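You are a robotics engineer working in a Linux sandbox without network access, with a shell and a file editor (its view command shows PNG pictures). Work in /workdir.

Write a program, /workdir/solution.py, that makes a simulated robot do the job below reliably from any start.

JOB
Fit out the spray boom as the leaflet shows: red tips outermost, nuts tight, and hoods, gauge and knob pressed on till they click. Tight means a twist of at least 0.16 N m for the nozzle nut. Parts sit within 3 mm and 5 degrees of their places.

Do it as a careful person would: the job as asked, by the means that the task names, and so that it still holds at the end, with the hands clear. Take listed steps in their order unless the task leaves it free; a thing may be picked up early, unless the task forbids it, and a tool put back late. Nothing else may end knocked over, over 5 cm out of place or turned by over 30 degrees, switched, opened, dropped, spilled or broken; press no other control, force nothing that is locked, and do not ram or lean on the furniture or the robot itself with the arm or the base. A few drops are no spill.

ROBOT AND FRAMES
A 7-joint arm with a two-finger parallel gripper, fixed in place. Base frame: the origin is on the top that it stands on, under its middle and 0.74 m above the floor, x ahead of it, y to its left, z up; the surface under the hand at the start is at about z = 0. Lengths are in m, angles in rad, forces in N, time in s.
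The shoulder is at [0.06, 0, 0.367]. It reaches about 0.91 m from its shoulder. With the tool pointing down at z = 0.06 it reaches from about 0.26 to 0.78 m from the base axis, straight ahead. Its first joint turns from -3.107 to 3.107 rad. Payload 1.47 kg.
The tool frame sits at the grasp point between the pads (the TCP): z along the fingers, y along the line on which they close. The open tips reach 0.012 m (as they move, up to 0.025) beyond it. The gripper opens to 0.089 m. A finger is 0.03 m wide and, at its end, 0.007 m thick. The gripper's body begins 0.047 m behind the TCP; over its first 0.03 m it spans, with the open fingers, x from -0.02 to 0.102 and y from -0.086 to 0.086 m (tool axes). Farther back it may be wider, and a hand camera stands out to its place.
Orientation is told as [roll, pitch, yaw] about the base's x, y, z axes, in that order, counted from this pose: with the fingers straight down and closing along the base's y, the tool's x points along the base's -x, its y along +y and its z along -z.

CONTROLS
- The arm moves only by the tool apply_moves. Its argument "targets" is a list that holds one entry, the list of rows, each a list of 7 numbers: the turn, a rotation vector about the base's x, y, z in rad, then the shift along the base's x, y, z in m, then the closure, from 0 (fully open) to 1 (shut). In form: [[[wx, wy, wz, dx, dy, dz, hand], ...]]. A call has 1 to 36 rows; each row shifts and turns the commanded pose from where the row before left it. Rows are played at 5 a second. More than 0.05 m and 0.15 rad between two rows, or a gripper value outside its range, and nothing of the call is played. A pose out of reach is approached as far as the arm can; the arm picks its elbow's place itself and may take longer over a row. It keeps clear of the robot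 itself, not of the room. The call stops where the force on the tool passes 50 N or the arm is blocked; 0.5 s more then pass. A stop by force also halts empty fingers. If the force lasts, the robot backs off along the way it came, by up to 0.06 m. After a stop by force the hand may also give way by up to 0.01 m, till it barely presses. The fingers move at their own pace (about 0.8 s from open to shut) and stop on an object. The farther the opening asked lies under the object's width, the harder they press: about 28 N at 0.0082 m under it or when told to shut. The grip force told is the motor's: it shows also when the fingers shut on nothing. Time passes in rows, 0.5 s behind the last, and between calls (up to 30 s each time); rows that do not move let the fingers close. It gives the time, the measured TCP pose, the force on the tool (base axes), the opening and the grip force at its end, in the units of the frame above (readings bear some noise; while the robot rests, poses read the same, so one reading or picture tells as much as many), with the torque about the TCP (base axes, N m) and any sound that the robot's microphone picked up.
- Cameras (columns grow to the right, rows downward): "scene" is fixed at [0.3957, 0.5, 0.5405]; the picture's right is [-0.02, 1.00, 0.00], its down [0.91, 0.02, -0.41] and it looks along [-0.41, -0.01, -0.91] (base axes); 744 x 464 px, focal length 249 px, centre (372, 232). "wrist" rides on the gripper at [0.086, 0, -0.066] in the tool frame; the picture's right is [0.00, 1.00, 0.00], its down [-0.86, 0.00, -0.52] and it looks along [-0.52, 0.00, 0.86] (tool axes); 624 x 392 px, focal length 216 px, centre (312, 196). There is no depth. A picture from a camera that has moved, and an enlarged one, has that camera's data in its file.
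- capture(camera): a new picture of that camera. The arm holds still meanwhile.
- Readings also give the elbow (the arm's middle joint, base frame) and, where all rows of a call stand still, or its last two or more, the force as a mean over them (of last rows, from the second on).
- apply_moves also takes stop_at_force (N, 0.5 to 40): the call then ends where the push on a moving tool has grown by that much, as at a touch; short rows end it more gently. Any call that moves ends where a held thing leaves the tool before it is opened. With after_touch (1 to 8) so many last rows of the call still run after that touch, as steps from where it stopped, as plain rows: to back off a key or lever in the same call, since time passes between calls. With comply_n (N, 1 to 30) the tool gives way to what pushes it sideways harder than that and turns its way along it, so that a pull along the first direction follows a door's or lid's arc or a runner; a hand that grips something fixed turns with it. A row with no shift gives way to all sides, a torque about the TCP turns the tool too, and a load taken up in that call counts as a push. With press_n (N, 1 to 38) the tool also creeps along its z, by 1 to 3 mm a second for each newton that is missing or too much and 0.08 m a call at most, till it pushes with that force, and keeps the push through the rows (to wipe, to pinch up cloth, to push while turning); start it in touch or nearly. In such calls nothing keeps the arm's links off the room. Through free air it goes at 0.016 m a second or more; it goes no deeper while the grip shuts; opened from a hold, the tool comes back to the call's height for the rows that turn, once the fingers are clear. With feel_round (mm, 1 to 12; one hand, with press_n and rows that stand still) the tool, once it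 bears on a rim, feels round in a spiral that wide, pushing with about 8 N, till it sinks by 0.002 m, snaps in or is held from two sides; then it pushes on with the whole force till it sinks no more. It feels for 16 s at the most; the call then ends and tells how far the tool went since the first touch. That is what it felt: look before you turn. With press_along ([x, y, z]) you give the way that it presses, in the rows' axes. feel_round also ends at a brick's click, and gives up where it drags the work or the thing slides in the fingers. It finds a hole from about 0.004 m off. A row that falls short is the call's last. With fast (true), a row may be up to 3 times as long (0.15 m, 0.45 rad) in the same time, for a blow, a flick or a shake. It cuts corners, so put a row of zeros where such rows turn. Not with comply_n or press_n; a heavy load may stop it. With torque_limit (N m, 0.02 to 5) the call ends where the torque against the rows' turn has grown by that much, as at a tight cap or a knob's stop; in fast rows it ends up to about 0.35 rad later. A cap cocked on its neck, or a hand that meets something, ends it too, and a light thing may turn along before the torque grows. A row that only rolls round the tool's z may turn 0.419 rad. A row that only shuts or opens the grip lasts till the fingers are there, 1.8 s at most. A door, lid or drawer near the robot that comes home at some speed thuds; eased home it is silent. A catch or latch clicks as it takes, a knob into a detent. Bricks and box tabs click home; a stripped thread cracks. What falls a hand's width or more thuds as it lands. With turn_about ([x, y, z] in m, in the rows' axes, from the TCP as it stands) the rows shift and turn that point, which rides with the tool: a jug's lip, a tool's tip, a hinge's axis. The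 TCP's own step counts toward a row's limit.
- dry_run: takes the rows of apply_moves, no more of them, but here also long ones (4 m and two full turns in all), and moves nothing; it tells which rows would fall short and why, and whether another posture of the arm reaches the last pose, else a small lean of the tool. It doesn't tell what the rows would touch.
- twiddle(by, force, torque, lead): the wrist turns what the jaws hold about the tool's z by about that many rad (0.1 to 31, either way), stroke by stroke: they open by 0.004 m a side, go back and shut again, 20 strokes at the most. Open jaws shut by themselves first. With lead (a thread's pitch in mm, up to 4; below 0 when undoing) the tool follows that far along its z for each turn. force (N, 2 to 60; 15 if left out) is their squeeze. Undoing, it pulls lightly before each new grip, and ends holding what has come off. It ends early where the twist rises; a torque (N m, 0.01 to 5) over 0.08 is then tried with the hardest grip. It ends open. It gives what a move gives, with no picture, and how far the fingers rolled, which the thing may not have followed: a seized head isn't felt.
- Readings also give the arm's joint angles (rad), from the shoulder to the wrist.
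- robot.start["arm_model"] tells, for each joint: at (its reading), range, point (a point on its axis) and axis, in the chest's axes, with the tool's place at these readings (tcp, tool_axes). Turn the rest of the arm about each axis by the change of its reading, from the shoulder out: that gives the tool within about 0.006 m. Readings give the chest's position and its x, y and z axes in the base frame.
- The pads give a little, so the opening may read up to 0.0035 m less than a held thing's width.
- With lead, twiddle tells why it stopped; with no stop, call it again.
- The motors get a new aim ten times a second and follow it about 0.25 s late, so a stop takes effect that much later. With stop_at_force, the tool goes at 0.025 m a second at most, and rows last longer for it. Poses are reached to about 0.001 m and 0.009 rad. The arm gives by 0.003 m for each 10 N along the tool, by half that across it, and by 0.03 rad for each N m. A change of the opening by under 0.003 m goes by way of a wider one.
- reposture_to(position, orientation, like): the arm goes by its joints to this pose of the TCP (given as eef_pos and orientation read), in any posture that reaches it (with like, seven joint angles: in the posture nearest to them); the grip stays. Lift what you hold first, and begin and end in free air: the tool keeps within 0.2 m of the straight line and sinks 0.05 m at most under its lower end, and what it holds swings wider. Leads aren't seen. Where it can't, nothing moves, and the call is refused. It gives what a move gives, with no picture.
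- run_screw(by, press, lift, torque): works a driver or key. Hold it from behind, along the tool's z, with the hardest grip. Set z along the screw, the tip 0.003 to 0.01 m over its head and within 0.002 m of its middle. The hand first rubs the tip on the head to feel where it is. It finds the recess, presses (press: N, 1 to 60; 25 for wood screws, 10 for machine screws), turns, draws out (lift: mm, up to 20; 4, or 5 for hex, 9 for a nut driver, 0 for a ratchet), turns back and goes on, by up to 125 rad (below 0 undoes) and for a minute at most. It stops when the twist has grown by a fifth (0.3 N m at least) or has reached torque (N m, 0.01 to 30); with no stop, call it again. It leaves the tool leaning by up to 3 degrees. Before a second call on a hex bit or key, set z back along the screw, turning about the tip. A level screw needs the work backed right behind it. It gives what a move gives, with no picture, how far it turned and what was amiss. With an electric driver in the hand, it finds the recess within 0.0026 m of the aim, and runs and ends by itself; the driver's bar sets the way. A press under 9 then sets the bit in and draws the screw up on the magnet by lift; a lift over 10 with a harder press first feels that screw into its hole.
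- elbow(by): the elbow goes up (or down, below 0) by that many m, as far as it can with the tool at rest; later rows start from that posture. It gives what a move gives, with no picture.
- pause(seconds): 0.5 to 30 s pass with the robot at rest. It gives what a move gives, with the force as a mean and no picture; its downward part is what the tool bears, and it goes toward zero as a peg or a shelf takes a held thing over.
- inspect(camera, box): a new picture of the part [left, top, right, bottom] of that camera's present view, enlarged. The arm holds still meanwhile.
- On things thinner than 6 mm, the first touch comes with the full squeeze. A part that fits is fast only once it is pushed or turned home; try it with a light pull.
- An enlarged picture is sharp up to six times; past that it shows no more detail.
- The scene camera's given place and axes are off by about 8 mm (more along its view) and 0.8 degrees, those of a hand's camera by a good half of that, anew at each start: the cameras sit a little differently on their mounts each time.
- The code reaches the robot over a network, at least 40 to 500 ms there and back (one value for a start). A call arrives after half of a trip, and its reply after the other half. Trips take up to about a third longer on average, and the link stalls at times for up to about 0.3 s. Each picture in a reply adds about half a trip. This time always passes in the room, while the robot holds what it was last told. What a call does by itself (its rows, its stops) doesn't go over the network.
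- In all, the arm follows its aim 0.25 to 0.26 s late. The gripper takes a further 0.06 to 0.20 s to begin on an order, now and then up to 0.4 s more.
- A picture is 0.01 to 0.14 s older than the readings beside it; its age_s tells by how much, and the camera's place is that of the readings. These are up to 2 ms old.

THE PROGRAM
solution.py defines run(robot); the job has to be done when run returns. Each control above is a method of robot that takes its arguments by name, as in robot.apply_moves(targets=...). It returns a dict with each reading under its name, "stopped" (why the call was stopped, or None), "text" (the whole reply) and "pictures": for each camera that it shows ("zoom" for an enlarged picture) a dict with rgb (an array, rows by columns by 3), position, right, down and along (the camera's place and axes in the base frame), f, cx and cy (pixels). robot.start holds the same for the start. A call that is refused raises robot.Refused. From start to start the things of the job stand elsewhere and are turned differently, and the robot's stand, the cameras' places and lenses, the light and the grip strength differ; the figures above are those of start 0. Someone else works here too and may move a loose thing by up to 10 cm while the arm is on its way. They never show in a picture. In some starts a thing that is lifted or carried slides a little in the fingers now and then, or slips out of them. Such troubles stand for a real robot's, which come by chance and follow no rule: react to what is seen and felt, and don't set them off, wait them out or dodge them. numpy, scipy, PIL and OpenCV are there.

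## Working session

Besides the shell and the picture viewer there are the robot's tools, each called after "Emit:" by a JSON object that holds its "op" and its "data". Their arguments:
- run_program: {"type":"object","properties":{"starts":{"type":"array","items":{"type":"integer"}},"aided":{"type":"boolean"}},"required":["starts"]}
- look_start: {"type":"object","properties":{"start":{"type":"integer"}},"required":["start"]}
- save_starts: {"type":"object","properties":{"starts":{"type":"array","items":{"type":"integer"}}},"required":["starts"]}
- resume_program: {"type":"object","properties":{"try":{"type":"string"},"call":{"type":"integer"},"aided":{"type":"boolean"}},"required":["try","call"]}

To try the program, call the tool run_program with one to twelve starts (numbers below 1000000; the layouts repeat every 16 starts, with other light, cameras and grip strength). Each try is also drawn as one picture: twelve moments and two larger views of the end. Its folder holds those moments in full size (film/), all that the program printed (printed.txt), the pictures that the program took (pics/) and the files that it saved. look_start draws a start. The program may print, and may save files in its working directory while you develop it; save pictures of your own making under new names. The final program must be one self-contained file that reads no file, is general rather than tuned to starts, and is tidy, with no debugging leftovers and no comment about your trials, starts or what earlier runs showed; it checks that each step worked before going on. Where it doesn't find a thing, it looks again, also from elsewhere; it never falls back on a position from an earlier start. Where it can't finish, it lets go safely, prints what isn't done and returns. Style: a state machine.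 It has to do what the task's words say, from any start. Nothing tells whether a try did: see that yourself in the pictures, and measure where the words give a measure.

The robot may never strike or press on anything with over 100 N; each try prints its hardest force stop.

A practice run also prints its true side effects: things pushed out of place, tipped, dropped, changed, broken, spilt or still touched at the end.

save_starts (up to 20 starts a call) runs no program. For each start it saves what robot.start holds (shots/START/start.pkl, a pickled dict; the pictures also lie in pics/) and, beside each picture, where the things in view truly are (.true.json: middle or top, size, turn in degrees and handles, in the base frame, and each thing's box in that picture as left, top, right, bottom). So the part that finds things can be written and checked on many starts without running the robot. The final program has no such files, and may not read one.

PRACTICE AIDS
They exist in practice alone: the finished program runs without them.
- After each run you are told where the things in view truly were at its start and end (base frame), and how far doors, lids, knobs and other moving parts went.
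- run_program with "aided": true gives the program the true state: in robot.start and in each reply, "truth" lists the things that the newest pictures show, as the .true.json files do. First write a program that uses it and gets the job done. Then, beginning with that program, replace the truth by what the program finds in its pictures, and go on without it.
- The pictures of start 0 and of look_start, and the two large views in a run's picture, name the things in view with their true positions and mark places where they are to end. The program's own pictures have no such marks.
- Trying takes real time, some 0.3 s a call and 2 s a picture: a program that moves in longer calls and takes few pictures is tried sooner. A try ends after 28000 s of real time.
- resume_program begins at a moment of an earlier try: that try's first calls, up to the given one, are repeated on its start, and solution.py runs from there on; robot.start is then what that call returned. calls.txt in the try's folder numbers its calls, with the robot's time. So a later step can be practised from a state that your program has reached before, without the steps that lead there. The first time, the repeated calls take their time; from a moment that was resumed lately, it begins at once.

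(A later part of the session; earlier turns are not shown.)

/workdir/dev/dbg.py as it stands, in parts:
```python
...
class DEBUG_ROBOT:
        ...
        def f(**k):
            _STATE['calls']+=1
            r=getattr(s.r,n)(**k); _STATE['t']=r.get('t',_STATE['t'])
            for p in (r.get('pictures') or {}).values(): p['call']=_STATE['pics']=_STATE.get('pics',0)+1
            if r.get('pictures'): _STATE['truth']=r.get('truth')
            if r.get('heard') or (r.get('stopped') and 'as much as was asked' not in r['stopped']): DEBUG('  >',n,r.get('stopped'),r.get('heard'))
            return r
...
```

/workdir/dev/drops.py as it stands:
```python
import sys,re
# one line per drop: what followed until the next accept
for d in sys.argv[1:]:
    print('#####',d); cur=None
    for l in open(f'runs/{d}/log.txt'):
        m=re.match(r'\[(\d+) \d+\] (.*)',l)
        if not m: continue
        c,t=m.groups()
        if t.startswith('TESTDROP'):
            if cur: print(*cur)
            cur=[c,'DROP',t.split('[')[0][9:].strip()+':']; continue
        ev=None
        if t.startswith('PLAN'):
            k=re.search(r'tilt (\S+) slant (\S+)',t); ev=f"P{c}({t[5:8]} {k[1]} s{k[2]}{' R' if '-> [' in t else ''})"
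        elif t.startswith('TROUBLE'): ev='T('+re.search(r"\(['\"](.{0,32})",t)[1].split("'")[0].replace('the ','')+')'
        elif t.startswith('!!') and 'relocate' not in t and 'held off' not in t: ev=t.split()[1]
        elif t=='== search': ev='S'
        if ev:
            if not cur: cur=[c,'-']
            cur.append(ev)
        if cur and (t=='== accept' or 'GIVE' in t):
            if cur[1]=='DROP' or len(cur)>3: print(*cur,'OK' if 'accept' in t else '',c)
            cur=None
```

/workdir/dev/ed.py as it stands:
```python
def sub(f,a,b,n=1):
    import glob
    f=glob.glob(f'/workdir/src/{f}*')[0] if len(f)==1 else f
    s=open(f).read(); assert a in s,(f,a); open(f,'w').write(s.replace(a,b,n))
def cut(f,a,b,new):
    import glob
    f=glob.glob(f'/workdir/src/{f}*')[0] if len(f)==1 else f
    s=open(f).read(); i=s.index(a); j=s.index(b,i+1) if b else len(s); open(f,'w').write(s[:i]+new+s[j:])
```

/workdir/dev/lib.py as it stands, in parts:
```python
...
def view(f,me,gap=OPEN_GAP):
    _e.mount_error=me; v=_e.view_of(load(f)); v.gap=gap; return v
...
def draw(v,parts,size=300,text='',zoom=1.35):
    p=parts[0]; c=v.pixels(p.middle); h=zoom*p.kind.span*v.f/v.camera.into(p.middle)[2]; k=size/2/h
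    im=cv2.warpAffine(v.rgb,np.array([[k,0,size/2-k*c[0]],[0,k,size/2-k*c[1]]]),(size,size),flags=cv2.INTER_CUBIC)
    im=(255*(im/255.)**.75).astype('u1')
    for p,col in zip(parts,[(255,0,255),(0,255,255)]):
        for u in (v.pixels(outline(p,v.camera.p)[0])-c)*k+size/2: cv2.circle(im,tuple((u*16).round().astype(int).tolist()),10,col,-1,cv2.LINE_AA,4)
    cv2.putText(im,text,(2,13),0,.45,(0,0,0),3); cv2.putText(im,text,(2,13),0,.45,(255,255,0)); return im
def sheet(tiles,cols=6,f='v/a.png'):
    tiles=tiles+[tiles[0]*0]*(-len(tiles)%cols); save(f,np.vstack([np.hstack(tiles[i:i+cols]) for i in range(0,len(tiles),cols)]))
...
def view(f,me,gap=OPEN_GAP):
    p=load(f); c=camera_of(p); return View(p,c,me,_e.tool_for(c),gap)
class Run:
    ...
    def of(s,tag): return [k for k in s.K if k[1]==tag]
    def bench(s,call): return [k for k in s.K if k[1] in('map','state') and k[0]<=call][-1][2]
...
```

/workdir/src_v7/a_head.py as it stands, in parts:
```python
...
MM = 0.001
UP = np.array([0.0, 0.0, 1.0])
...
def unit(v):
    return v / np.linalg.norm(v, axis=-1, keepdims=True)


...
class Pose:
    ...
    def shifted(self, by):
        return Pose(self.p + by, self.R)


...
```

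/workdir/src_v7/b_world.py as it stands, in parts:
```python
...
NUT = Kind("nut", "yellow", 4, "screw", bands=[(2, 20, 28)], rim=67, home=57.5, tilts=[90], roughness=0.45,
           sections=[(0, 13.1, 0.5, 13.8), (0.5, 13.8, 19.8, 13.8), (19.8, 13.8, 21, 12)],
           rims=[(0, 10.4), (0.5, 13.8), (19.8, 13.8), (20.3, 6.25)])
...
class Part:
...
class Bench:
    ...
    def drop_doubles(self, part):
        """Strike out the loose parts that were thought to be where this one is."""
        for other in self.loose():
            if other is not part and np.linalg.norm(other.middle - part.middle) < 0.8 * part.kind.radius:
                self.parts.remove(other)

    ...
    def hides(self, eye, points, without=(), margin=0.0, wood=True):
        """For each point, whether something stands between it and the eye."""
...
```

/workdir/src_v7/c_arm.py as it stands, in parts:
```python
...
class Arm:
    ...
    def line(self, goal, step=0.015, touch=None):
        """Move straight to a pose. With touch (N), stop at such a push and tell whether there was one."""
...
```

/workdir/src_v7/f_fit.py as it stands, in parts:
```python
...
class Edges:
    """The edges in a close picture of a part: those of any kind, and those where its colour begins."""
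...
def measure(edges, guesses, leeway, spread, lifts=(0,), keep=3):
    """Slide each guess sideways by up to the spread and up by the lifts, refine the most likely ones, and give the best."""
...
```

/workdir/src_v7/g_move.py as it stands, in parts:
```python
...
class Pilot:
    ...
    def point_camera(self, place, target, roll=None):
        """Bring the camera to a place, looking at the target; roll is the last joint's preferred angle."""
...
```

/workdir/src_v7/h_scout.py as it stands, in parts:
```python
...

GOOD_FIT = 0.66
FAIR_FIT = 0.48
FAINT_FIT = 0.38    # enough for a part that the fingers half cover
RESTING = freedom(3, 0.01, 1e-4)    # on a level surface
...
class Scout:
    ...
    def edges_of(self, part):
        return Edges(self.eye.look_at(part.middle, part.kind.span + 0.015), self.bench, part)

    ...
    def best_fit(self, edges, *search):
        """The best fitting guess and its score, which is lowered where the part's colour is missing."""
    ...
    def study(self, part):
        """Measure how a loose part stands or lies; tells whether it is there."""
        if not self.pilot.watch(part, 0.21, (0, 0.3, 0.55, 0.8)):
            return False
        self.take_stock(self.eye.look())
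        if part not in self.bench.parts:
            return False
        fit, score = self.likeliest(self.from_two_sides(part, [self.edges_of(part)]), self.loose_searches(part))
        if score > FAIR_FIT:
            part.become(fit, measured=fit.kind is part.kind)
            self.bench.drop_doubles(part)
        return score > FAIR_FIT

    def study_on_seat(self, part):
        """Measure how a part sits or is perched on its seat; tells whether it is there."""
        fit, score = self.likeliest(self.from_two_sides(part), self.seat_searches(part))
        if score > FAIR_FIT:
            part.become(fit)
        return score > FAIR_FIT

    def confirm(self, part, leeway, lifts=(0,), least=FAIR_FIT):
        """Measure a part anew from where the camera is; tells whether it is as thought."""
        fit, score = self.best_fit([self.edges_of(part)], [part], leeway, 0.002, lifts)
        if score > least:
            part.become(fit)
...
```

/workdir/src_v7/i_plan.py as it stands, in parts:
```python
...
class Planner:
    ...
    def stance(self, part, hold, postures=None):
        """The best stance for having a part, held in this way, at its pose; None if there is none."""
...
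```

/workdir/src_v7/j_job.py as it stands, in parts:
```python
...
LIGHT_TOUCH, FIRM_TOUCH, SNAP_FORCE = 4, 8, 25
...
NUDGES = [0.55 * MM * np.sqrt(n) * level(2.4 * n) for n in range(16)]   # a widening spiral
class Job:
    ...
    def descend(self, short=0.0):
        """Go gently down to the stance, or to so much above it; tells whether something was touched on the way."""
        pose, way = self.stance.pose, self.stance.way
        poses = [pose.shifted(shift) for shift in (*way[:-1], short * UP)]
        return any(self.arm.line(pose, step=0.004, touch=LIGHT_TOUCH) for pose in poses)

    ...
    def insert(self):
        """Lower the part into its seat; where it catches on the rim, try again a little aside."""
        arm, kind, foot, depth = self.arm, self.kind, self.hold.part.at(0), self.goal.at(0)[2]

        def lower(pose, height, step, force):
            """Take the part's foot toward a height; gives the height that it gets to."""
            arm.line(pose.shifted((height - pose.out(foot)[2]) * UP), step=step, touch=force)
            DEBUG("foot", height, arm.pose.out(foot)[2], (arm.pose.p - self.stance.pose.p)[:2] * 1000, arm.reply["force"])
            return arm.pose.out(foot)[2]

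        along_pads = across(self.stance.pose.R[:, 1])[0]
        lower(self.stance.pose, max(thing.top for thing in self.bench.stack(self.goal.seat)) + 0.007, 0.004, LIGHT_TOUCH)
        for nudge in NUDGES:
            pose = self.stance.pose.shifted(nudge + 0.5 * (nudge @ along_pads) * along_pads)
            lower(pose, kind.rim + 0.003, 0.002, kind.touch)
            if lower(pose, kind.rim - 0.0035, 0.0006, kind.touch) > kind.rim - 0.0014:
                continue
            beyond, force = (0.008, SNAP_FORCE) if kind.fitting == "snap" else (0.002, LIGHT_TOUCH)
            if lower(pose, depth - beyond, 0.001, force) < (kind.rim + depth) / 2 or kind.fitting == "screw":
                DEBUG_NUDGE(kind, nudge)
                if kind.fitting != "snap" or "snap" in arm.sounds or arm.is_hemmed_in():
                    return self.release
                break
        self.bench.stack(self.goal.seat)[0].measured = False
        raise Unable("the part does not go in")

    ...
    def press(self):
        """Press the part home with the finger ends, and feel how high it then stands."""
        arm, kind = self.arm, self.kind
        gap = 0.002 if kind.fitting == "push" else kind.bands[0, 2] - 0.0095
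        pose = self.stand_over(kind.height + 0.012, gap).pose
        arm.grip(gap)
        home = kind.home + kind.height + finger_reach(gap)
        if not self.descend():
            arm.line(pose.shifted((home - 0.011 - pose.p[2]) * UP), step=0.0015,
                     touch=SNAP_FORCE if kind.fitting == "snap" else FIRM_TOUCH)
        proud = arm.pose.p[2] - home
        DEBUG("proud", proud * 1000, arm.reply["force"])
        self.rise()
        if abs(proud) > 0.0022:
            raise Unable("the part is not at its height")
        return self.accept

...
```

View /workdir/v/a.png

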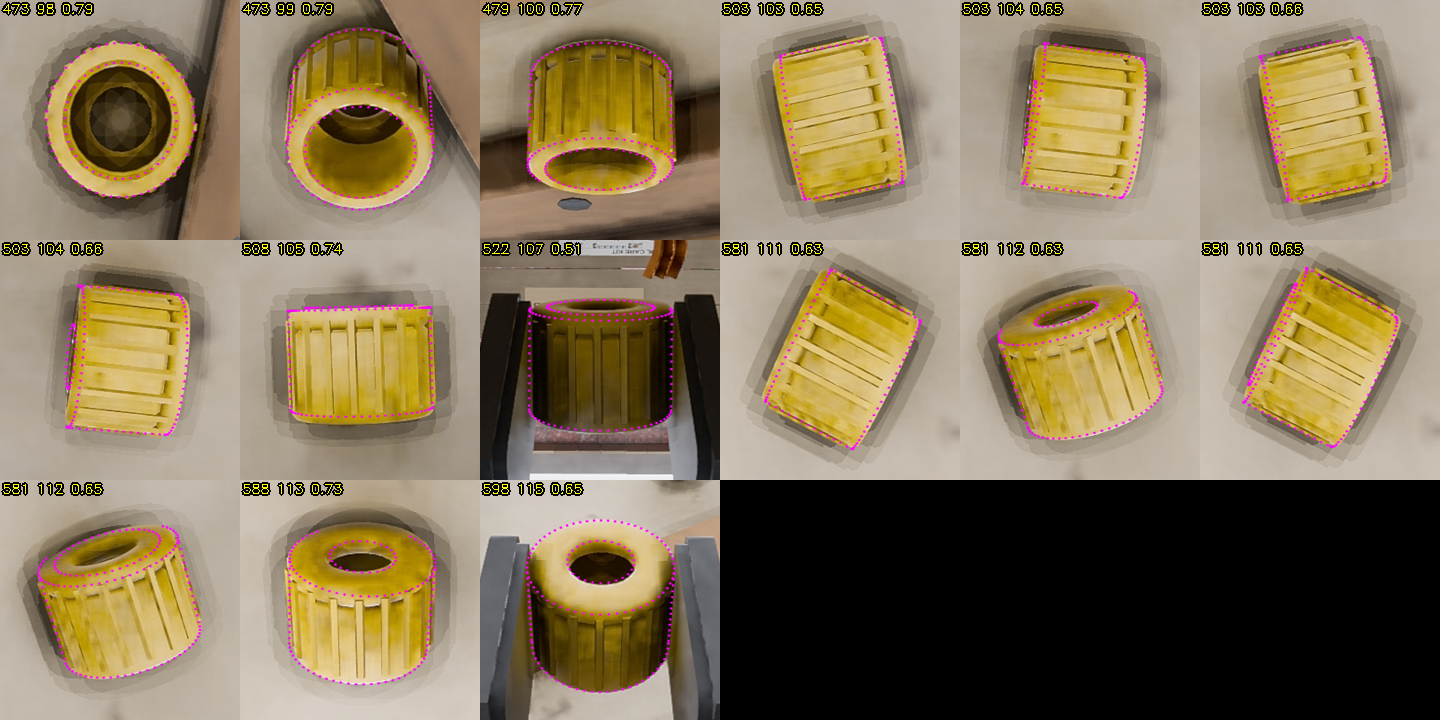

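```bash
cd /workdir && export OMP_NUM_THREADS=1 OPENBLAS_NUM_THREADS=1; cat > dev/t59.py <<'E'
from lib import *
tiles=[]
for d in sorted(glob.glob('runs/02[4-7]_*')+glob.glob('runs/03[013]*')):
    if 'PLAN nut' not in ''.join(l for l in open(d+'/log.txt') if 'tilt 9' in l or 'tilt 8' in l): continue
    r=Run(d); seen=set()
    for k in r.of('fit')[::-1]:
        p=k[2]
        if p.kind is NUT and abs(p.tilt-1.57)<.05 and k[4]>.55:
            for n in k[3]:
                if n in seen: continue
                seen.add(n); v=r.view(n); c=unit(v.camera.p-p.middle)@p.axis
                if abs(c)<.35: continue
                B=r.bench(k[0]); B.parts=[q for q in B.parts if q.seat]
                e=Edges(v,B,p); f=[measure([e],[Part(NUT,p.middle,s*p.axis)],RESTING,.002) for s in (1,-1)]
                b=max(f,key=lambda x:x[1])
                tiles.append(draw(v,[b[0]],180,f"{c:.2f} {f[0][1]:.2f} {f[1][1]:.2f}"))
sheet(tiles[:40],8)
E
python dev/t59.py
```

```text
(no output)
```

View /workdir/v/a.png

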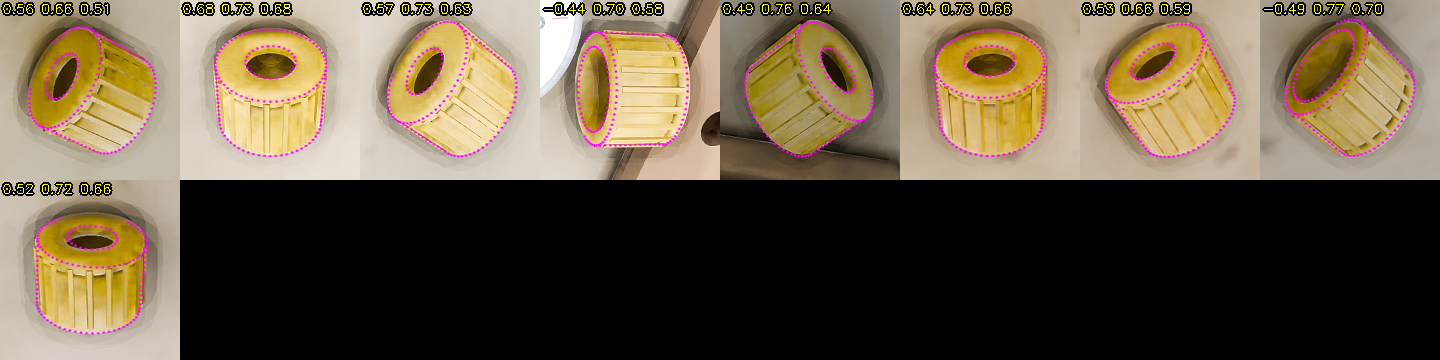

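```bash
cd /workdir && export OMP_NUM_THREADS=1 OPENBLAS_NUM_THREADS=1; python - <<'E'
import sys; sys.path.insert(0,'dev')
from ed import *
sub('h','''            self.bench.drop_doubles(part)
        return score > FAIR_FIT
''','''            self.bench.drop_doubles(part)
            if part.kind is NUT and abs(part.axis[2]) < 0.5:
                self.tell_ends_apart(part)
        return score > FAIR_FIT

    def tell_ends_apart(self, part):
        """From the side a lying nut looks alike both ways round, so look into one of its ends."""
        for along in (1.2, -1.2, 0.7, -0.7):
            place = part.middle + 0.21 * unit(UP + along * part.axis)
            if not self.bench.hides(place, part.middle[None], [part]).any() and self.pilot.point_camera(place, part.middle):
                fit, _ = self.best_fit([self.edges_of(part)], [part, replace(part, axis=-part.axis)], RESTING, 0.002)
                part.axis = part.axis * np.sign(fit.axis @ part.axis)
                return
''')
sub('j','''        for nudge in NUDGES:
            pose = self.stance.pose.shifted(nudge + 0.5 * (nudge @ along_pads) * along_pads)
            lower(pose, kind.rim + 0.003, 0.002, kind.touch)
            if lower(pose, kind.rim - 0.0035, 0.0006, kind.touch) > kind.rim - 0.0014:
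                continue
''','''        caught = kind.rim
        for nudge in NUDGES:
            pose = self.stance.pose.shifted(nudge + 0.5 * (nudge @ along_pads) * along_pads)
            lower(pose, max(kind.rim, caught - MM) + 0.003, 0.002, kind.touch)
            caught = lower(pose, kind.rim - 0.0035, 0.0006, kind.touch)
            if caught > kind.rim - 0.0014:
                continue
''')
sub('j','''        if not self.descend():
            arm.line(pose.shifted((home - 0.011 - pose.p[2]) * UP), step=0.0015,
                     touch=SNAP_FORCE if kind.fitting == "snap" else FIRM_TOUCH)
''','''        beyond, force = (0.011, SNAP_FORCE) if kind.fitting == "snap" else (0.005, FIRM_TOUCH)
        if not self.descend():
            for height, step in ((home + 0.003, 0.0015), (home - beyond, 0.0005)):
                arm.line(pose.shifted((height - pose.p[2]) * UP), step=step, touch=force)
''')
E
grep -n "0\.21\b" src/*.py | cut -c1-140; grep -E "refused|OTHER" runs/033_*/log.txt | sed -E 's/runs.033_start//; s/log.txt//; s/ +/ /g; s/it found no way.*//' | cut -c1-170; grep -B3 "left the tool" runs/033_*/log.txt | grep -E "==|foot" | sed -E 's/.*\] (== [a-z]+|foot).*/\1/' | sort | uniq -c | sort -rn | head -5 | cut -c1-150
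```

```text
src/e_find.py:36:    edge = np.array([(0, y, 0) for y in along] + [(0, side * 0.21, z) for z in up for side in (-1, 1)])
src/h_scout.py:106:            if self.pilot.watch(part, 0.21, slants, [e.view.camera.p for e in edges]):
src/h_scout.py:147:        if not self.pilot.watch(part, 0.21, (0, 0.3, 0.55, 0.8)):
src/h_scout.py:163:            place = part.middle + 0.21 * unit(UP + along * part.axis)
src/j_job.py:130:        self.scout.search(self.last_seen, lambda _: self.all_there(), (0.21, 0.28)[self.searches % 2])
src/j_job.py:385:            if self.pilot.watch(top, 0.21, (0.5, 0.3)) and not self.scout.confirm(top, SEATED):
2032/:[605 1117] OTHER POSTURE [ 1.25 0.01 0.01 2.88 -0.56 -0.31 0.26] [ 0.67 0.02 0.59 2.88 -0.53 -0.31 0.23]
2033/:[13 24] OTHER POSTURE [-1.18 0.01 2.04 2.68 1.71 -0.08 -0.07] [-0.4 0. 1.26 2.66 1.8 -0.07 -0.15]
2033/:[765 1586] OTHER POSTURE [ 0.76 0. -1.23 2.08 -2.31 -1.52 -0.06] [ 0.19 -0. -0.66 2.08 -2.31 -1.52 -0.06]
2035/:[292 388] refused [-0.934 0.321 0.73 2.801 2.36 -0.414 -2.744] [-1.6426 0. 1.4565 2.8348 2.3 -0.6626 -2.6795] 
2035/:[294 389] refused [-1.285 0.159 1.082 2.813 2.34 -0.539 -2.728] [-1.6426 0. 1.4565 2.8348 2.3 -0.6626 -2.6795] 
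2035/:[296 390] refused [-1.412 0.07 1.218 2.822 2.327 -0.595 -2.716] [-1.6426 0. 1.4565 2.8348 2.3 -0.6626 -2.6795] 
2035/:[298 392] refused [-1.391 0.012 1.208 2.836 2.281 -0.667 -2.658] [-0.9303 -0.0416 0.604 2.8129 1.1407 -0.0052 -1.3283] 
2035/:[300 393] refused [-1.374 -0.024 1.121 2.831 1.698 -0.326 -1.977] [-0.9303 -0.0416 0.604 2.8129 1.1407 -0.0052 -1.3283] 
2035/:[303 397] refused [-0.984 -0.045 0.656 2.812 1.145 0.002 -1.335] [-0.4697 -0.0952 -0. 2.7897 0.0004 0.6565 0.0014] 
2037/:[12 20] OTHER POSTURE [-0.25 0. 0.64 2.52 0.56 0.62 0.33] [0.37 0. 0.02 2.52 0.56 0.62 0.34]
2037/:[13 22] OTHER POSTURE [-0.8 0.02 1.33 2.58 1.14 0.29 0.03] [0.43 0. 0.09 2.58 1.15 0.31 0.03]
2045/:[12 23] OTHER POSTURE [ 0.65 -0.03 0.76 2.54 1.15 0.37 -0.02] [ 1.17 -0.02 0.25 2.54 1.14 0.36 -0.02]
2047/:[13 20] OTHER POSTURE [-0.23 0.01 0.79 2.5 1.14 0.39 -0.11] [ 0.28 0. 0.28 2.5 1.15 0.4 -0.11]
     18 == press
     18 == fasten
      1 == pick
```

```bash
cd /workdir && export OMP_NUM_THREADS=1 OPENBLAS_NUM_THREADS=1; sed -i 's/\b0\.21\b/CLOSE_LOOK/' src/h_scout.py src/j_job.py; python - <<'E'
import sys; sys.path.insert(0,'dev')
from ed import *
sub('h','''GOOD_FIT = 0.66
''','''CLOSE_LOOK = 0.21   # the camera's distance from a part that is measured
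GOOD_FIT = 0.66
''')
E
sed -i 's/^DROPS=.*/DROPS={STRAINER:1,RED_TIP:1,BLUE_TIP:1,NUT:3,HOOD:1,GAUGE:1,KNOB:1}/' dev/x_drop.py
dev/mk.sh dev/x_drop.py
```

```text
smoke ok
```

Emit:
{"op": "run_program", "data": {"starts": [2065,2069,2070,2072,2075,2079], "aided": true}}

```text
start 2065: the program ran to its end; ended at 1899 s after 1014 calls; force stops 0; side effects: none; picture: runs/034_start2065/film.png
truly, at the start (base frame, m): gauze strainer middle [0.672, 0.08, 0.013], turned 143.0 degrees; red spray tip middle [0.308, -0.02, 0.01], turned 10.0 degrees; gauze strainer middle [0.622, 0.185, 0.013], turned -83.0 degrees; blue spray tip middle [0.289, 0.183, 0.01], turned -74.0 degrees; gauze strainer middle [0.508, 0.177, 0.013], turned -84.0 degrees; blue spray tip middle [0.336, 0.008, 0.01], turned -106.0 degrees; gauze strainer middle [0.365, 0.065, 0.013], turned 165.0 degrees; red spray tip middle [0.294, 0.023, 0.01], turned -72.0 degrees; nozzle nut middle [0.688, 0.308, 0.011], turned -96.0 degrees; drift hood middle [0.522, 0.299, 0.025], turned 173.0 degrees; nozzle nut middle [0.312, 0.274, 0.011], turned -91.0 degrees; drift hood middle [0.742, 0.137, 0.025], turned 56.0 degrees; nozzle nut middle [0.041, -0.335, 0.011], turned 40.0 degrees; drift hood middle [0.057, -0.233, 0.025], turned -110.0 degrees; nozzle nut middle [0.211, -0.315, 0.011], turned 63.0 degrees; drift hood middle [-0.065, -0.349, 0.025], turned -14.0 degrees
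truly, at the end (base frame, m): red spray tip middle [0.509, 0.113, 0.077], turned 63.0 degrees; blue spray tip middle [0.41, 0.014, 0.077], turned 126.0 degrees; red spray tip middle [0.212, -0.183, 0.077], turned -94.0 degrees; nozzle nut middle [0.509, 0.113, 0.068], turned 166.0 degrees; drift hood middle [0.509, 0.113, 0.068], turned 152.0 degrees; nozzle nut middle [0.41, 0.014, 0.068], turned 168.0 degrees; drift hood middle [0.41, 0.014, 0.068], turned 49.0 degrees; nozzle nut middle [0.212, -0.184, 0.069], turned -61.0 degrees; drift hood middle [0.311, -0.085, 0.068], turned -36.0 degrees; nozzle nut middle [0.311, -0.085, 0.068], turned 20.0 degrees; drift hood middle [0.212, -0.184, 0.068], turned 18.0 degrees; pressure gauge middle [0.36, -0.035, 0.064], turned 39.0 degrees; tap knob middle [0.417, -0.092, 0.065], turned 89.0 degrees; boom pipe middle [0.405, -0.08, 0.041], turned -135.0 degrees; leaflet middle [0.541, -0.289, 0.133], turned -145.0 degrees
The boom is fitted out.

start 2069: the program ran to its end; ended at 2331 s after 1435 calls; force stops 0; side effects: none; picture: runs/034_start2069/film.png
truly, at the start (base frame, m): gauze strainer middle [0.557, 0.158, 0.013], turned 88.0 degrees; red spray tip middle [0.335, -0.024, 0.007], turned 69.0 degrees; gauze strainer middle [0.668, 0.292, 0.013], turned 101.0 degrees; blue spray tip middle [0.508, 0.186, 0.01], turned -122.0 degrees; gauze strainer middle [0.322, 0.197, 0.013], turned -176.0 degrees; blue spray tip middle [0.207, -0.166, 0.01], turned -53.0 degrees; gauze strainer middle [0.648, 0.123, 0.013], turned 170.0 degrees; red spray tip middle [0.19, -0.251, 0.01], turned -46.0 degrees; nozzle nut middle [0.797, 0.17, 0.011], turned 162.0 degrees; drift hood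 middle [0.454, 0.303, 0.025], turned -18.0 degrees; nozzle nut middle [0.547, 0.219, 0.011], turned 131.0 degrees; drift hood middle [0.658, 0.208, 0.025], turned -75.0 degrees; nozzle nut middle [0.126, -0.19, 0.011], turned -179.0 degrees; drift hood middle [0.095, -0.416, 0.025], turned 79.0 degrees; nozzle nut middle [0.352, -0.469, 0.011], turned 167.0 degrees; drift hood middle [0.19, -0.384, 0.025], turned -55.0 degrees
truly, at the end (base frame, m): red spray tip middle [0.247, -0.219, 0.077], turned 59.0 degrees; drift hood middle [0.445, -0.021, 0.068], turned -58.0 degrees; drift hood middle [0.544, 0.078, 0.068], turned 12.0 degrees; drift hood middle [0.346, -0.12, 0.068], turned 115.0 degrees; nozzle nut middle [0.247, -0.219, 0.068], turned 163.0 degrees; drift hood middle [0.247, -0.219, 0.068], turned -33.0 degrees; pressure gauge middle [0.395, -0.07, 0.064], turned -48.0 degrees; tap knob middle [0.336, -0.128, 0.09], turned 70.0 degrees
[1434] GIVE UP knob
The boom is fitted out.

start 2070: the program ran to its end; ended at 1850 s after 1199 calls; force stops 0; side effects: none; picture: runs/034_start2070/film.png
truly, at the start (base frame, m): gauze strainer middle [0.594, 0.248, 0.013], turned -33.0 degrees; red spray tip middle [0.375, -0.024, 0.01], turned -54.0 degrees; gauze strainer middle [0.294, 0.194, 0.013], turned 58.0 degrees; blue spray tip middle [0.405, 0.005, 0.01], turned -168.0 degrees; gauze strainer middle [0.457, 0.073, 0.013], turned 1.0 degrees; blue spray tip middle [0.123, -0.373, 0.01], turned 142.0 degrees; gauze strainer middle [0.481, 0.238, 0.013], turned 97.0 degrees; red spray tip middle [0.205, 0.044, 0.01], turned 107.0 degrees; nozzle nut middle [0.786, 0.015, 0.011], turned 27.0 degrees; drift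 hood middle [0.514, 0.157, 0.025], turned 90.0 degrees; nozzle nut middle [0.799, 0.137, 0.011], turned 156.0 degrees; drift hood middle [0.638, 0.121, 0.025], turned 158.0 degrees; nozzle nut middle [0.122, -0.29, 0.011], turned 143.0 degrees; drift hood middle [0.199, -0.364, 0.025], turned 139.0 degrees; nozzle nut middle [0.012, -0.344, 0.011], turned -32.0 degrees; drift hood middle [0.365, -0.482, 0.025], turned 18.0 degrees
truly, at the end (base frame, m): gauze strainer middle [0.311, -0.156, 0.06], turned -7.0 degrees; blue spray tip middle [0.41, -0.057, 0.077], turned -128.0 degrees; blue spray tip middle [-0.273, -0.456, 0.009], turned 128.0 degrees; red spray tip middle [0.212, -0.254, 0.077], turned -4.0 degrees; nozzle nut middle [0.41, -0.056, 0.068], turned 43.0 degrees; drift hood middle [0.509, 0.042, 0.068], turned 105.0 degrees; nozzle nut middle [0.509, 0.042, 0.069], turned 147.0 degrees; drift hood middle [0.638, 0.121, 0.025], turned 158.0 degrees; nozzle nut middle [0.091, -0.35, 0.011], turned 157.0 degrees; drift hood middle [0.41, -0.056, 0.068], turned -171.0 degrees; nozzle nut middle [0.211, -0.254, 0.069], turned 14.0 degrees; drift hood middle [0.211, -0.254, 0.068], turned 97.0 degrees; pressure gauge middle [0.36, -0.106, 0.064], turned 40.0 degrees; tap knob middle [0.417, -0.163, 0.065], turned 38.0 degrees; boom pipe middle [0.405, -0.15, 0.041], turned -135.0 degrees; leaflet middle [0.592, -0.323, 0.133], turned -129.0 degrees
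[775] GIVE UP blue tip
The boom is fitted out.

start 2072: the program ran to its end; ended at 2259 s after 1232 calls; force stops 0; side effects: none; picture: runs/034_start2072/film.png
truly, at the start (base frame, m): gauze strainer middle [0.274, 0.669, 0.013], turned -81.0 degrees; red spray tip middle [0.214, 0.386, 0.01], turned 156.0 degrees; gauze strainer middle [0.066, 0.654, 0.013], turned -170.0 degrees; blue spray tip middle [0.206, 0.432, 0.01], turned 120.0 degrees; gauze strainer middle [0.353, 0.548, 0.013], turned -132.0 degrees; gauze strainer middle [0.232, 0.496, 0.013], turned -7.0 degrees; red spray tip middle [0.06, 0.328, 0.01], turned -173.0 degrees; nozzle nut middle [0.235, 0.571, 0.011], turned 24.0 degrees; drift hood middle [0.468, 0.696, 0.025], turned 152.0 degrees; nozzle nut middle [0.199, 0.659, 0.011], turned -170.0 degrees; drift hood middle [0.357, 0.649, 0.025], turned -67.0 degrees; nozzle nut middle [0.182, -0.211, 0.011], turned -103.0 degrees; drift hood middle [0.391, -0.147, 0.025], turned -146.0 degrees; nozzle nut middle [0.235, -0.062, 0.011], turned 3.0 degrees; drift hood middle [0.289, -0.142, 0.025], turned 69.0 degrees; pressure gauge middle [0.082, 0.496, 0.018], turned -40.0 degrees
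truly, at the end (base frame, m): blue spray tip middle [0.28, 0.349, 0.077], turned 164.0 degrees; blue spray tip middle [0.28, 0.21, 0.077], turned 44.0 degrees; nozzle nut middle [0.28, 0.35, 0.069], turned -22.0 degrees; drift hood middle [0.28, 0.49, 0.068], turned 161.0 degrees; nozzle nut middle [0.28, 0.49, 0.068], turned -22.0 degrees; drift hood middle [0.28, 0.35, 0.068], turned -76.0 degrees; nozzle nut middle [0.28, 0.07, 0.068], turned -120.0 degrees; drift hood middle [0.28, 0.07, 0.068], turned -135.0 degrees; nozzle nut middle [0.28, 0.21, 0.069], turned 67.0 degrees; drift hood middle [0.28, 0.21, 0.068], turned 149.0 degrees; pressure gauge middle [0.28, 0.28, 0.064], turned -59.0 degrees; tap knob middle [0.36, 0.28, 0.065], turned -136.0 degrees; boom pipe middle [0.343, 0.28, 0.041], turned -90.0 degrees; leaflet middle [0.578, 0.397, 0.133], turned -89.0 degrees
The boom is fitted out.

start 2075: the program ran to its end; ended at 2123 s after 1143 calls; force stops 0; side effects: none; picture: runs/034_start2075/film.png
truly, at the start (base frame, m): gauze strainer middle [0.169, 0.617, 0.013], turned -173.0 degrees; red spray tip middle [0.274, 0.24, 0.007], turned -98.0 degrees; gauze strainer middle [0.268, 0.092, 0.013], turned -84.0 degrees; blue spray tip middle [0.154, 0.31, 0.01], turned -52.0 degrees; gauze strainer middle [0.127, 0.449, 0.013], turned 137.0 degrees; blue spray tip middle [0.465, -0.062, 0.01], turned 148.0 degrees; gauze strainer middle [0.268, 0.561, 0.013], turned 173.0 degrees; red spray tip middle [0.173, -0.195, 0.01], turned -6.0 degrees; nozzle nut middle [0.109, 0.586, 0.011], turned -59.0 degrees; drift hood middle [0.415, 0.603, 0.025], turned 45.0 degrees; nozzle nut middle [0.349, 0.526, 0.011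], turned -115.0 degrees; drift hood middle [0.255, 0.316, 0.025], turned -162.0 degrees; nozzle nut middle [0.253, 0.172, 0.011], turned -39.0 degrees; drift hood middle [0.506, -0.198, 0.025], turned 166.0 degrees; nozzle nut middle [0.56, -0.104, 0.011], turned -18.0 degrees; drift hood middle [0.22, -0.122, 0.025], turned 24.0 degrees
truly, at the end (base frame, m): red spray tip middle [0.329, 0.439, 0.077], turned 159.0 degrees; blue spray tip middle [0.33, 0.3, 0.077], turned -78.0 degrees; blue spray tip middle [0.329, 0.16, 0.077], turned 179.0 degrees; red spray tip middle [0.33, 0.02, 0.077], turned 62.0 degrees; nozzle nut middle [0.33, 0.439, 0.068], turned -138.0 degrees; drift hood middle [0.33, 0.439, 0.068], turned 45.0 degrees; nozzle nut middle [0.33, 0.299, 0.069], turned 164.0 degrees; drift hood middle [0.33, 0.299, 0.068], turned -157.0 degrees; nozzle nut middle [0.329, 0.159, 0.068], turned 18.0 degrees; drift hood middle [0.329, 0.019, 0.068], turned -42.0 degrees; nozzle nut middle [0.329, 0.019, 0.069], turned -96.0 degrees; drift hood middle [0.329, 0.159, 0.068], turned 64.0 degrees; pressure gauge middle [0.329, 0.229, 0.064], turned -101.0 degrees; tap knob middle [0.409, 0.229, 0.065], turned 151.0 degrees; boom pipe middle [0.392, 0.229, 0.041], turned -90.0 degrees; leaflet middle [0.618, 0.233, 0.133], turned -94.0 degrees
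The boom is fitted out.

start 2079: the program ran to its end; ended at 2262 s after 1163 calls; force stops 0; side effects: none; picture: runs/034_start2079/film.png
truly, at the start (base frame, m): gauze strainer middle [0.454, 0.218, 0.013], turned -25.0 degrees; red spray tip middle [0.17, -0.044, 0.01], turned -49.0 degrees; blue spray tip middle [0.156, -0.181, 0.01], turned 43.0 degrees; blue spray tip middle [0.128, -0.285, 0.01], turned 54.0 degrees; gauze strainer middle [0.433, 0.035, 0.013], turned -118.0 degrees; red spray tip middle [0.269, -0.087, 0.01], turned 165.0 degrees; nozzle nut middle [0.767, 0.331, 0.011], turned 121.0 degrees; drift hood middle [0.499, 0.281, 0.025], turned 82.0 degrees; nozzle nut middle [0.486, 0.095, 0.011], turned 85.0 degrees; drift hood middle [0.626, 0.242, 0.025], turned -69.0 degrees; nozzle nut middle [0.322, -0.342, 0.011], turned -44.0 degrees; drift hood middle [0.395, -0.391, 0.025], turned 71.0 degrees; nozzle nut middle [0.222, -0.26, 0.011], turned 16.0 degrees; drift hood middle [0.161, -0.435, 0.025], turned -123.0 degrees; pressure gauge middle [0.283, 0.115, 0.018], turned 113.0 degrees; tap knob middle [0.335, -0.043, 0.01], turned -53.0 degrees
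truly, at the end (base frame, m): blue spray tip middle [0.382, -0.085, 0.077], turned 95.0 degrees; blue spray tip middle [0.481, 0.014, 0.077], turned -180.0 degrees; red spray tip middle [0.58, 0.113, 0.077], turned 166.0 degrees; nozzle nut middle [0.579, 0.113, 0.068], turned 6.0 degrees; drift hood middle [0.481, 0.014, 0.068], turned 49.0 degrees; nozzle nut middle [0.481, 0.014, 0.068], turned 176.0 degrees; drift hood middle [0.579, 0.113, 0.068], turned -78.0 degrees; nozzle nut middle [0.283, -0.184, 0.068], turned -131.0 degrees; drift hood middle [0.283, -0.184, 0.068], turned 169.0 degrees; nozzle nut middle [0.382, -0.085, 0.068], turned 64.0 degrees; drift hood middle [0.382, -0.085, 0.068], turned -59.0 degrees; pressure gauge middle [0.431, -0.035, 0.064], turned 112.0 degrees; tap knob middle [0.488, -0.092, 0.065], turned 22.0 degrees; boom pipe middle [0.476, -0.08, 0.041], turned -135.0 degrees; leaflet middle [0.651, -0.212, 0.133], turned -130.0 degrees
The boom is fitted out.
```

```bash
cd /workdir; python dev/drops.py 034_start2065 034_start2069 034_start2070 034_start2072 034_start2075 034_start2079 | cut -c1-260
```

```text
##### 034_start2065
121 - P121(str 0->0 s0)
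130 DROP strainer: T(test drop) S P146(str 84->0 s-48) changed P160(str 84->0 s-48) OK 196
305 - P305(red 0->0 s0)
322 DROP red tip: T(test drop) OK 340
378 - P378(blu 0->0 s0)
388 DROP blue tip: T(test drop) forget not S P409(blu 104->0 s-42) OK 445
510 - P510(nut 0->0 s0)
523 DROP nut: T(test drop) S P545(nut 180->90 s156 R) P586(nut 90->0 s-60) OK 631
631 - P631(nut 0->0 s0)
646 DROP nut: T(test drop) OK 678
678 - P678(nut 0->0 s0)
690 DROP nut: T(test drop) S P704(nut 0->0 s0) OK 747
821 - P821(hoo 0->0 s0)
830 DROP hood: T(test drop) S P844(hoo 0->0 s0) OK 868
937 - P937(gau 0->0 s0)
952 DROP gauge: T(test drop) OK 970
980 - P980(kno 0->0 s-18)
995 DROP knob: T(test drop) OK 1013
##### 034_start2069
119 - P119(str 0->0 s0)
129 DROP strainer: T(test drop) S P143(str 84->0 s-48) T(no room for hand) P176(str 84->0 s48) T(no room for hand) P206(str 84->0 s-48) OK 246
246 - P246(str 0->0 s0) T(part is not between fing) forget P260(str 0->0 s0) OK 288
371 - P371(red 104->0 s102)
381 DROP red tip: T(test drop) S P395(red 104->0 s102) OK 434
491 - P491(blu 0->0 s0)
503 DROP blue tip: T(test drop) S P517(blu 104->0 s102) OK 552
613 - P613(nut 0->0 s12)
626 DROP nut: T(test drop) S P641(nut 0->0 s-6) OK 683
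683 - P683(nut 0->0 s0)
695 DROP nut: T(test drop) S P709(nut 0->0 s0) OK 748
748 - P748(nut 0->0 s-6)
763 DROP nut: T(test drop) OK 793
845 - forget P871(hoo 0->0 s0)
883 DROP hood: T(test drop) S P912(hoo 77->77 s96 R) P943(hoo 77->0 s60) OK 973
1047 - P1047(gau 0->0 s0)
1057 DROP gauge: T(test drop) S P1071(gau 0->0 s0) OK 1094
1101 - P1101(kno 0->0 s0)
1118 DROP knob: T(test drop) S S GIVE  1434
##### 034_start2070
113 - P113(str 0->0 s0)
124 DROP strainer: T(test drop) forget not S P151(str 82->0 s-72) nudges OK 197
321 - P321(red 0->0 s-18)
335 DROP red tip: T(test drop) S P360(red 42->0 s-30) OK 398
448 - P448(blu 0->0 s0)
458 DROP blue tip: T(test drop) S P472(blu 43->0 s-18) changed forget forget P488(blu 0->0 s0) OK 521
521 - S forget S P544(blu 42->0 s-30) changed forget S S GIVE  775
812 - P812(nut 0->0 s12)
829 DROP nut: T(test drop) OK 854
854 - P854(nut 0->0 s-6)
869 DROP nut: T(test drop) OK 896
896 - P896(nut 0->0 s0)
909 DROP nut: T(test drop) P913(nut 0->0 s0) OK 953
976 - P976(hoo 0->0 s0)
996 DROP hood: T(test drop) OK 1013
1067 - P1067(gau 0->0 s0)
1078 DROP gauge: T(test drop) S P1092(gau 0->0 s0) OK 1114
1114 - P1114(kno 0->0 s0)
1126 DROP knob: T(test drop) S P1140(kno 146->90 s120 R) P1171(kno 90->0 s-48) OK 1198
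##### 034_start2072
117 - P117(str 0->0 s0)
128 DROP strainer: T(test drop) S forget P159(str 84->0 s-42) changed P173(str 84->0 s-42) T(part does not go in) T(part has slipped out of ) forget not S P283(str 84->0 s-42) OK 318
417 - P417(red 42->0 s0)
432 DROP red tip: T(test drop) S P455(red 104->0 s0 R) P481(red 104->0 s-42) OK 518
560 - P560(blu 0->0 s-24)
572 DROP blue tip: T(test drop) S P599(blu 104->0 s96) OK 641
697 - P697(nut 0->0 s0)
714 DROP nut: T(test drop) S P728(nut 180->90 s-114 R) P763(nut 90->0 s60) OK 807
807 - P807(nut 0->0 s0)
823 DROP nut: T(test drop) OK 853
853 - P853(nut 0->0 s0)
866 DROP nut: T(test drop) S P880(nut 0->0 s-12) OK 929
996 - P996(hoo 0->0 s0)
1008 DROP hood: T(test drop) OK 1025
1112 - P1112(gau 0->0 s0)
1128 DROP gauge: T(test drop) OK 1146
1153 - P1153(kno 0->0 s0)
1162 DROP knob: T(test drop) S P1176(kno 123->90 s-114 R) P1204(kno 90->0 s-54) OK 1231
##### 034_start2075
126 - P126(str 0->0 s0)
137 DROP strainer: T(test drop) S P158(str 84->0 s-30) OK 191
297 - P297(red 104->0 s102)
312 DROP red tip: T(test drop) forget not S P331(red 104->0 s0 R) P356(red 104->0 s102) OK 398
444 - P444(blu 0->0 s0)
461 DROP blue tip: T(test drop) OK 480
542 - P542(nut 0->0 s0)
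554 DROP nut: T(test drop) S P571(nut 83->0 s-54) T(part does not go in) P651(nut 90->0 s-60) OK 696
696 - P696(nut 0->0 s0)
710 DROP nut: T(test drop) S P724(nut 0->0 s0) OK 766
766 - P766(nut 0->0 s0)
780 DROP nut: T(test drop) S P797(nut 90->0 s84) OK 842
915 - P915(hoo 0->0 s0)
928 DROP hood: T(test drop) S P951(hoo 77->0 s-66) nudges OK 978
1061 - P1061(gau 0->0 s0)
1078 DROP gauge: T(test drop) OK 1096
1096 - P1096(kno 0->0 s0)
1107 DROP knob: T(test drop) S P1121(kno 0->0 s0) OK 1142
##### 034_start2079
118 - P118(str 0->0 s0) changed forget P137(str 0->0 s0)
149 DROP strainer: T(test drop) S P171(str 0->0 s0) OK 201
314 - P314(red 0->0 s0)
324 DROP red tip: T(test drop) S P342(red 104->0 s0 R) P373(red 104->0 s102) OK 408
408 - P408(red 0->0 s-24) T(part has slipped out of ) forget not S P439(red 1->0 s0) OK 470
484 - P484(blu 0->0 s0)
494 DROP blue tip: T(test drop) S forget P508(blu 0->0 s-6) OK 538
610 - P610(nut 0->0 s18)
622 DROP nut: T(test drop) S P645(nut 90->0 s-54) OK 687
687 - P687(nut 0->0 s0)
700 DROP nut: T(test drop) S P714(nut 0->0 s0) OK 763
763 - P763(nut 0->0 s0)
775 DROP nut: T(test drop) forget not S P807(nut 90->0 s-60) OK 849
924 - P924(hoo 0->0 s0)
935 DROP hood: T(test drop) S P949(hoo 77->0 s-66) OK 973
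1048 - P1048(gau 0->0 s0)
1059 DROP gauge: T(test drop) S P1073(gau 86->0 s84) OK 1106
1106 - P1106(kno 0->0 s0)
1120 DROP knob: T(test drop) S P1134(kno 67->0 s24) OK 1162
```

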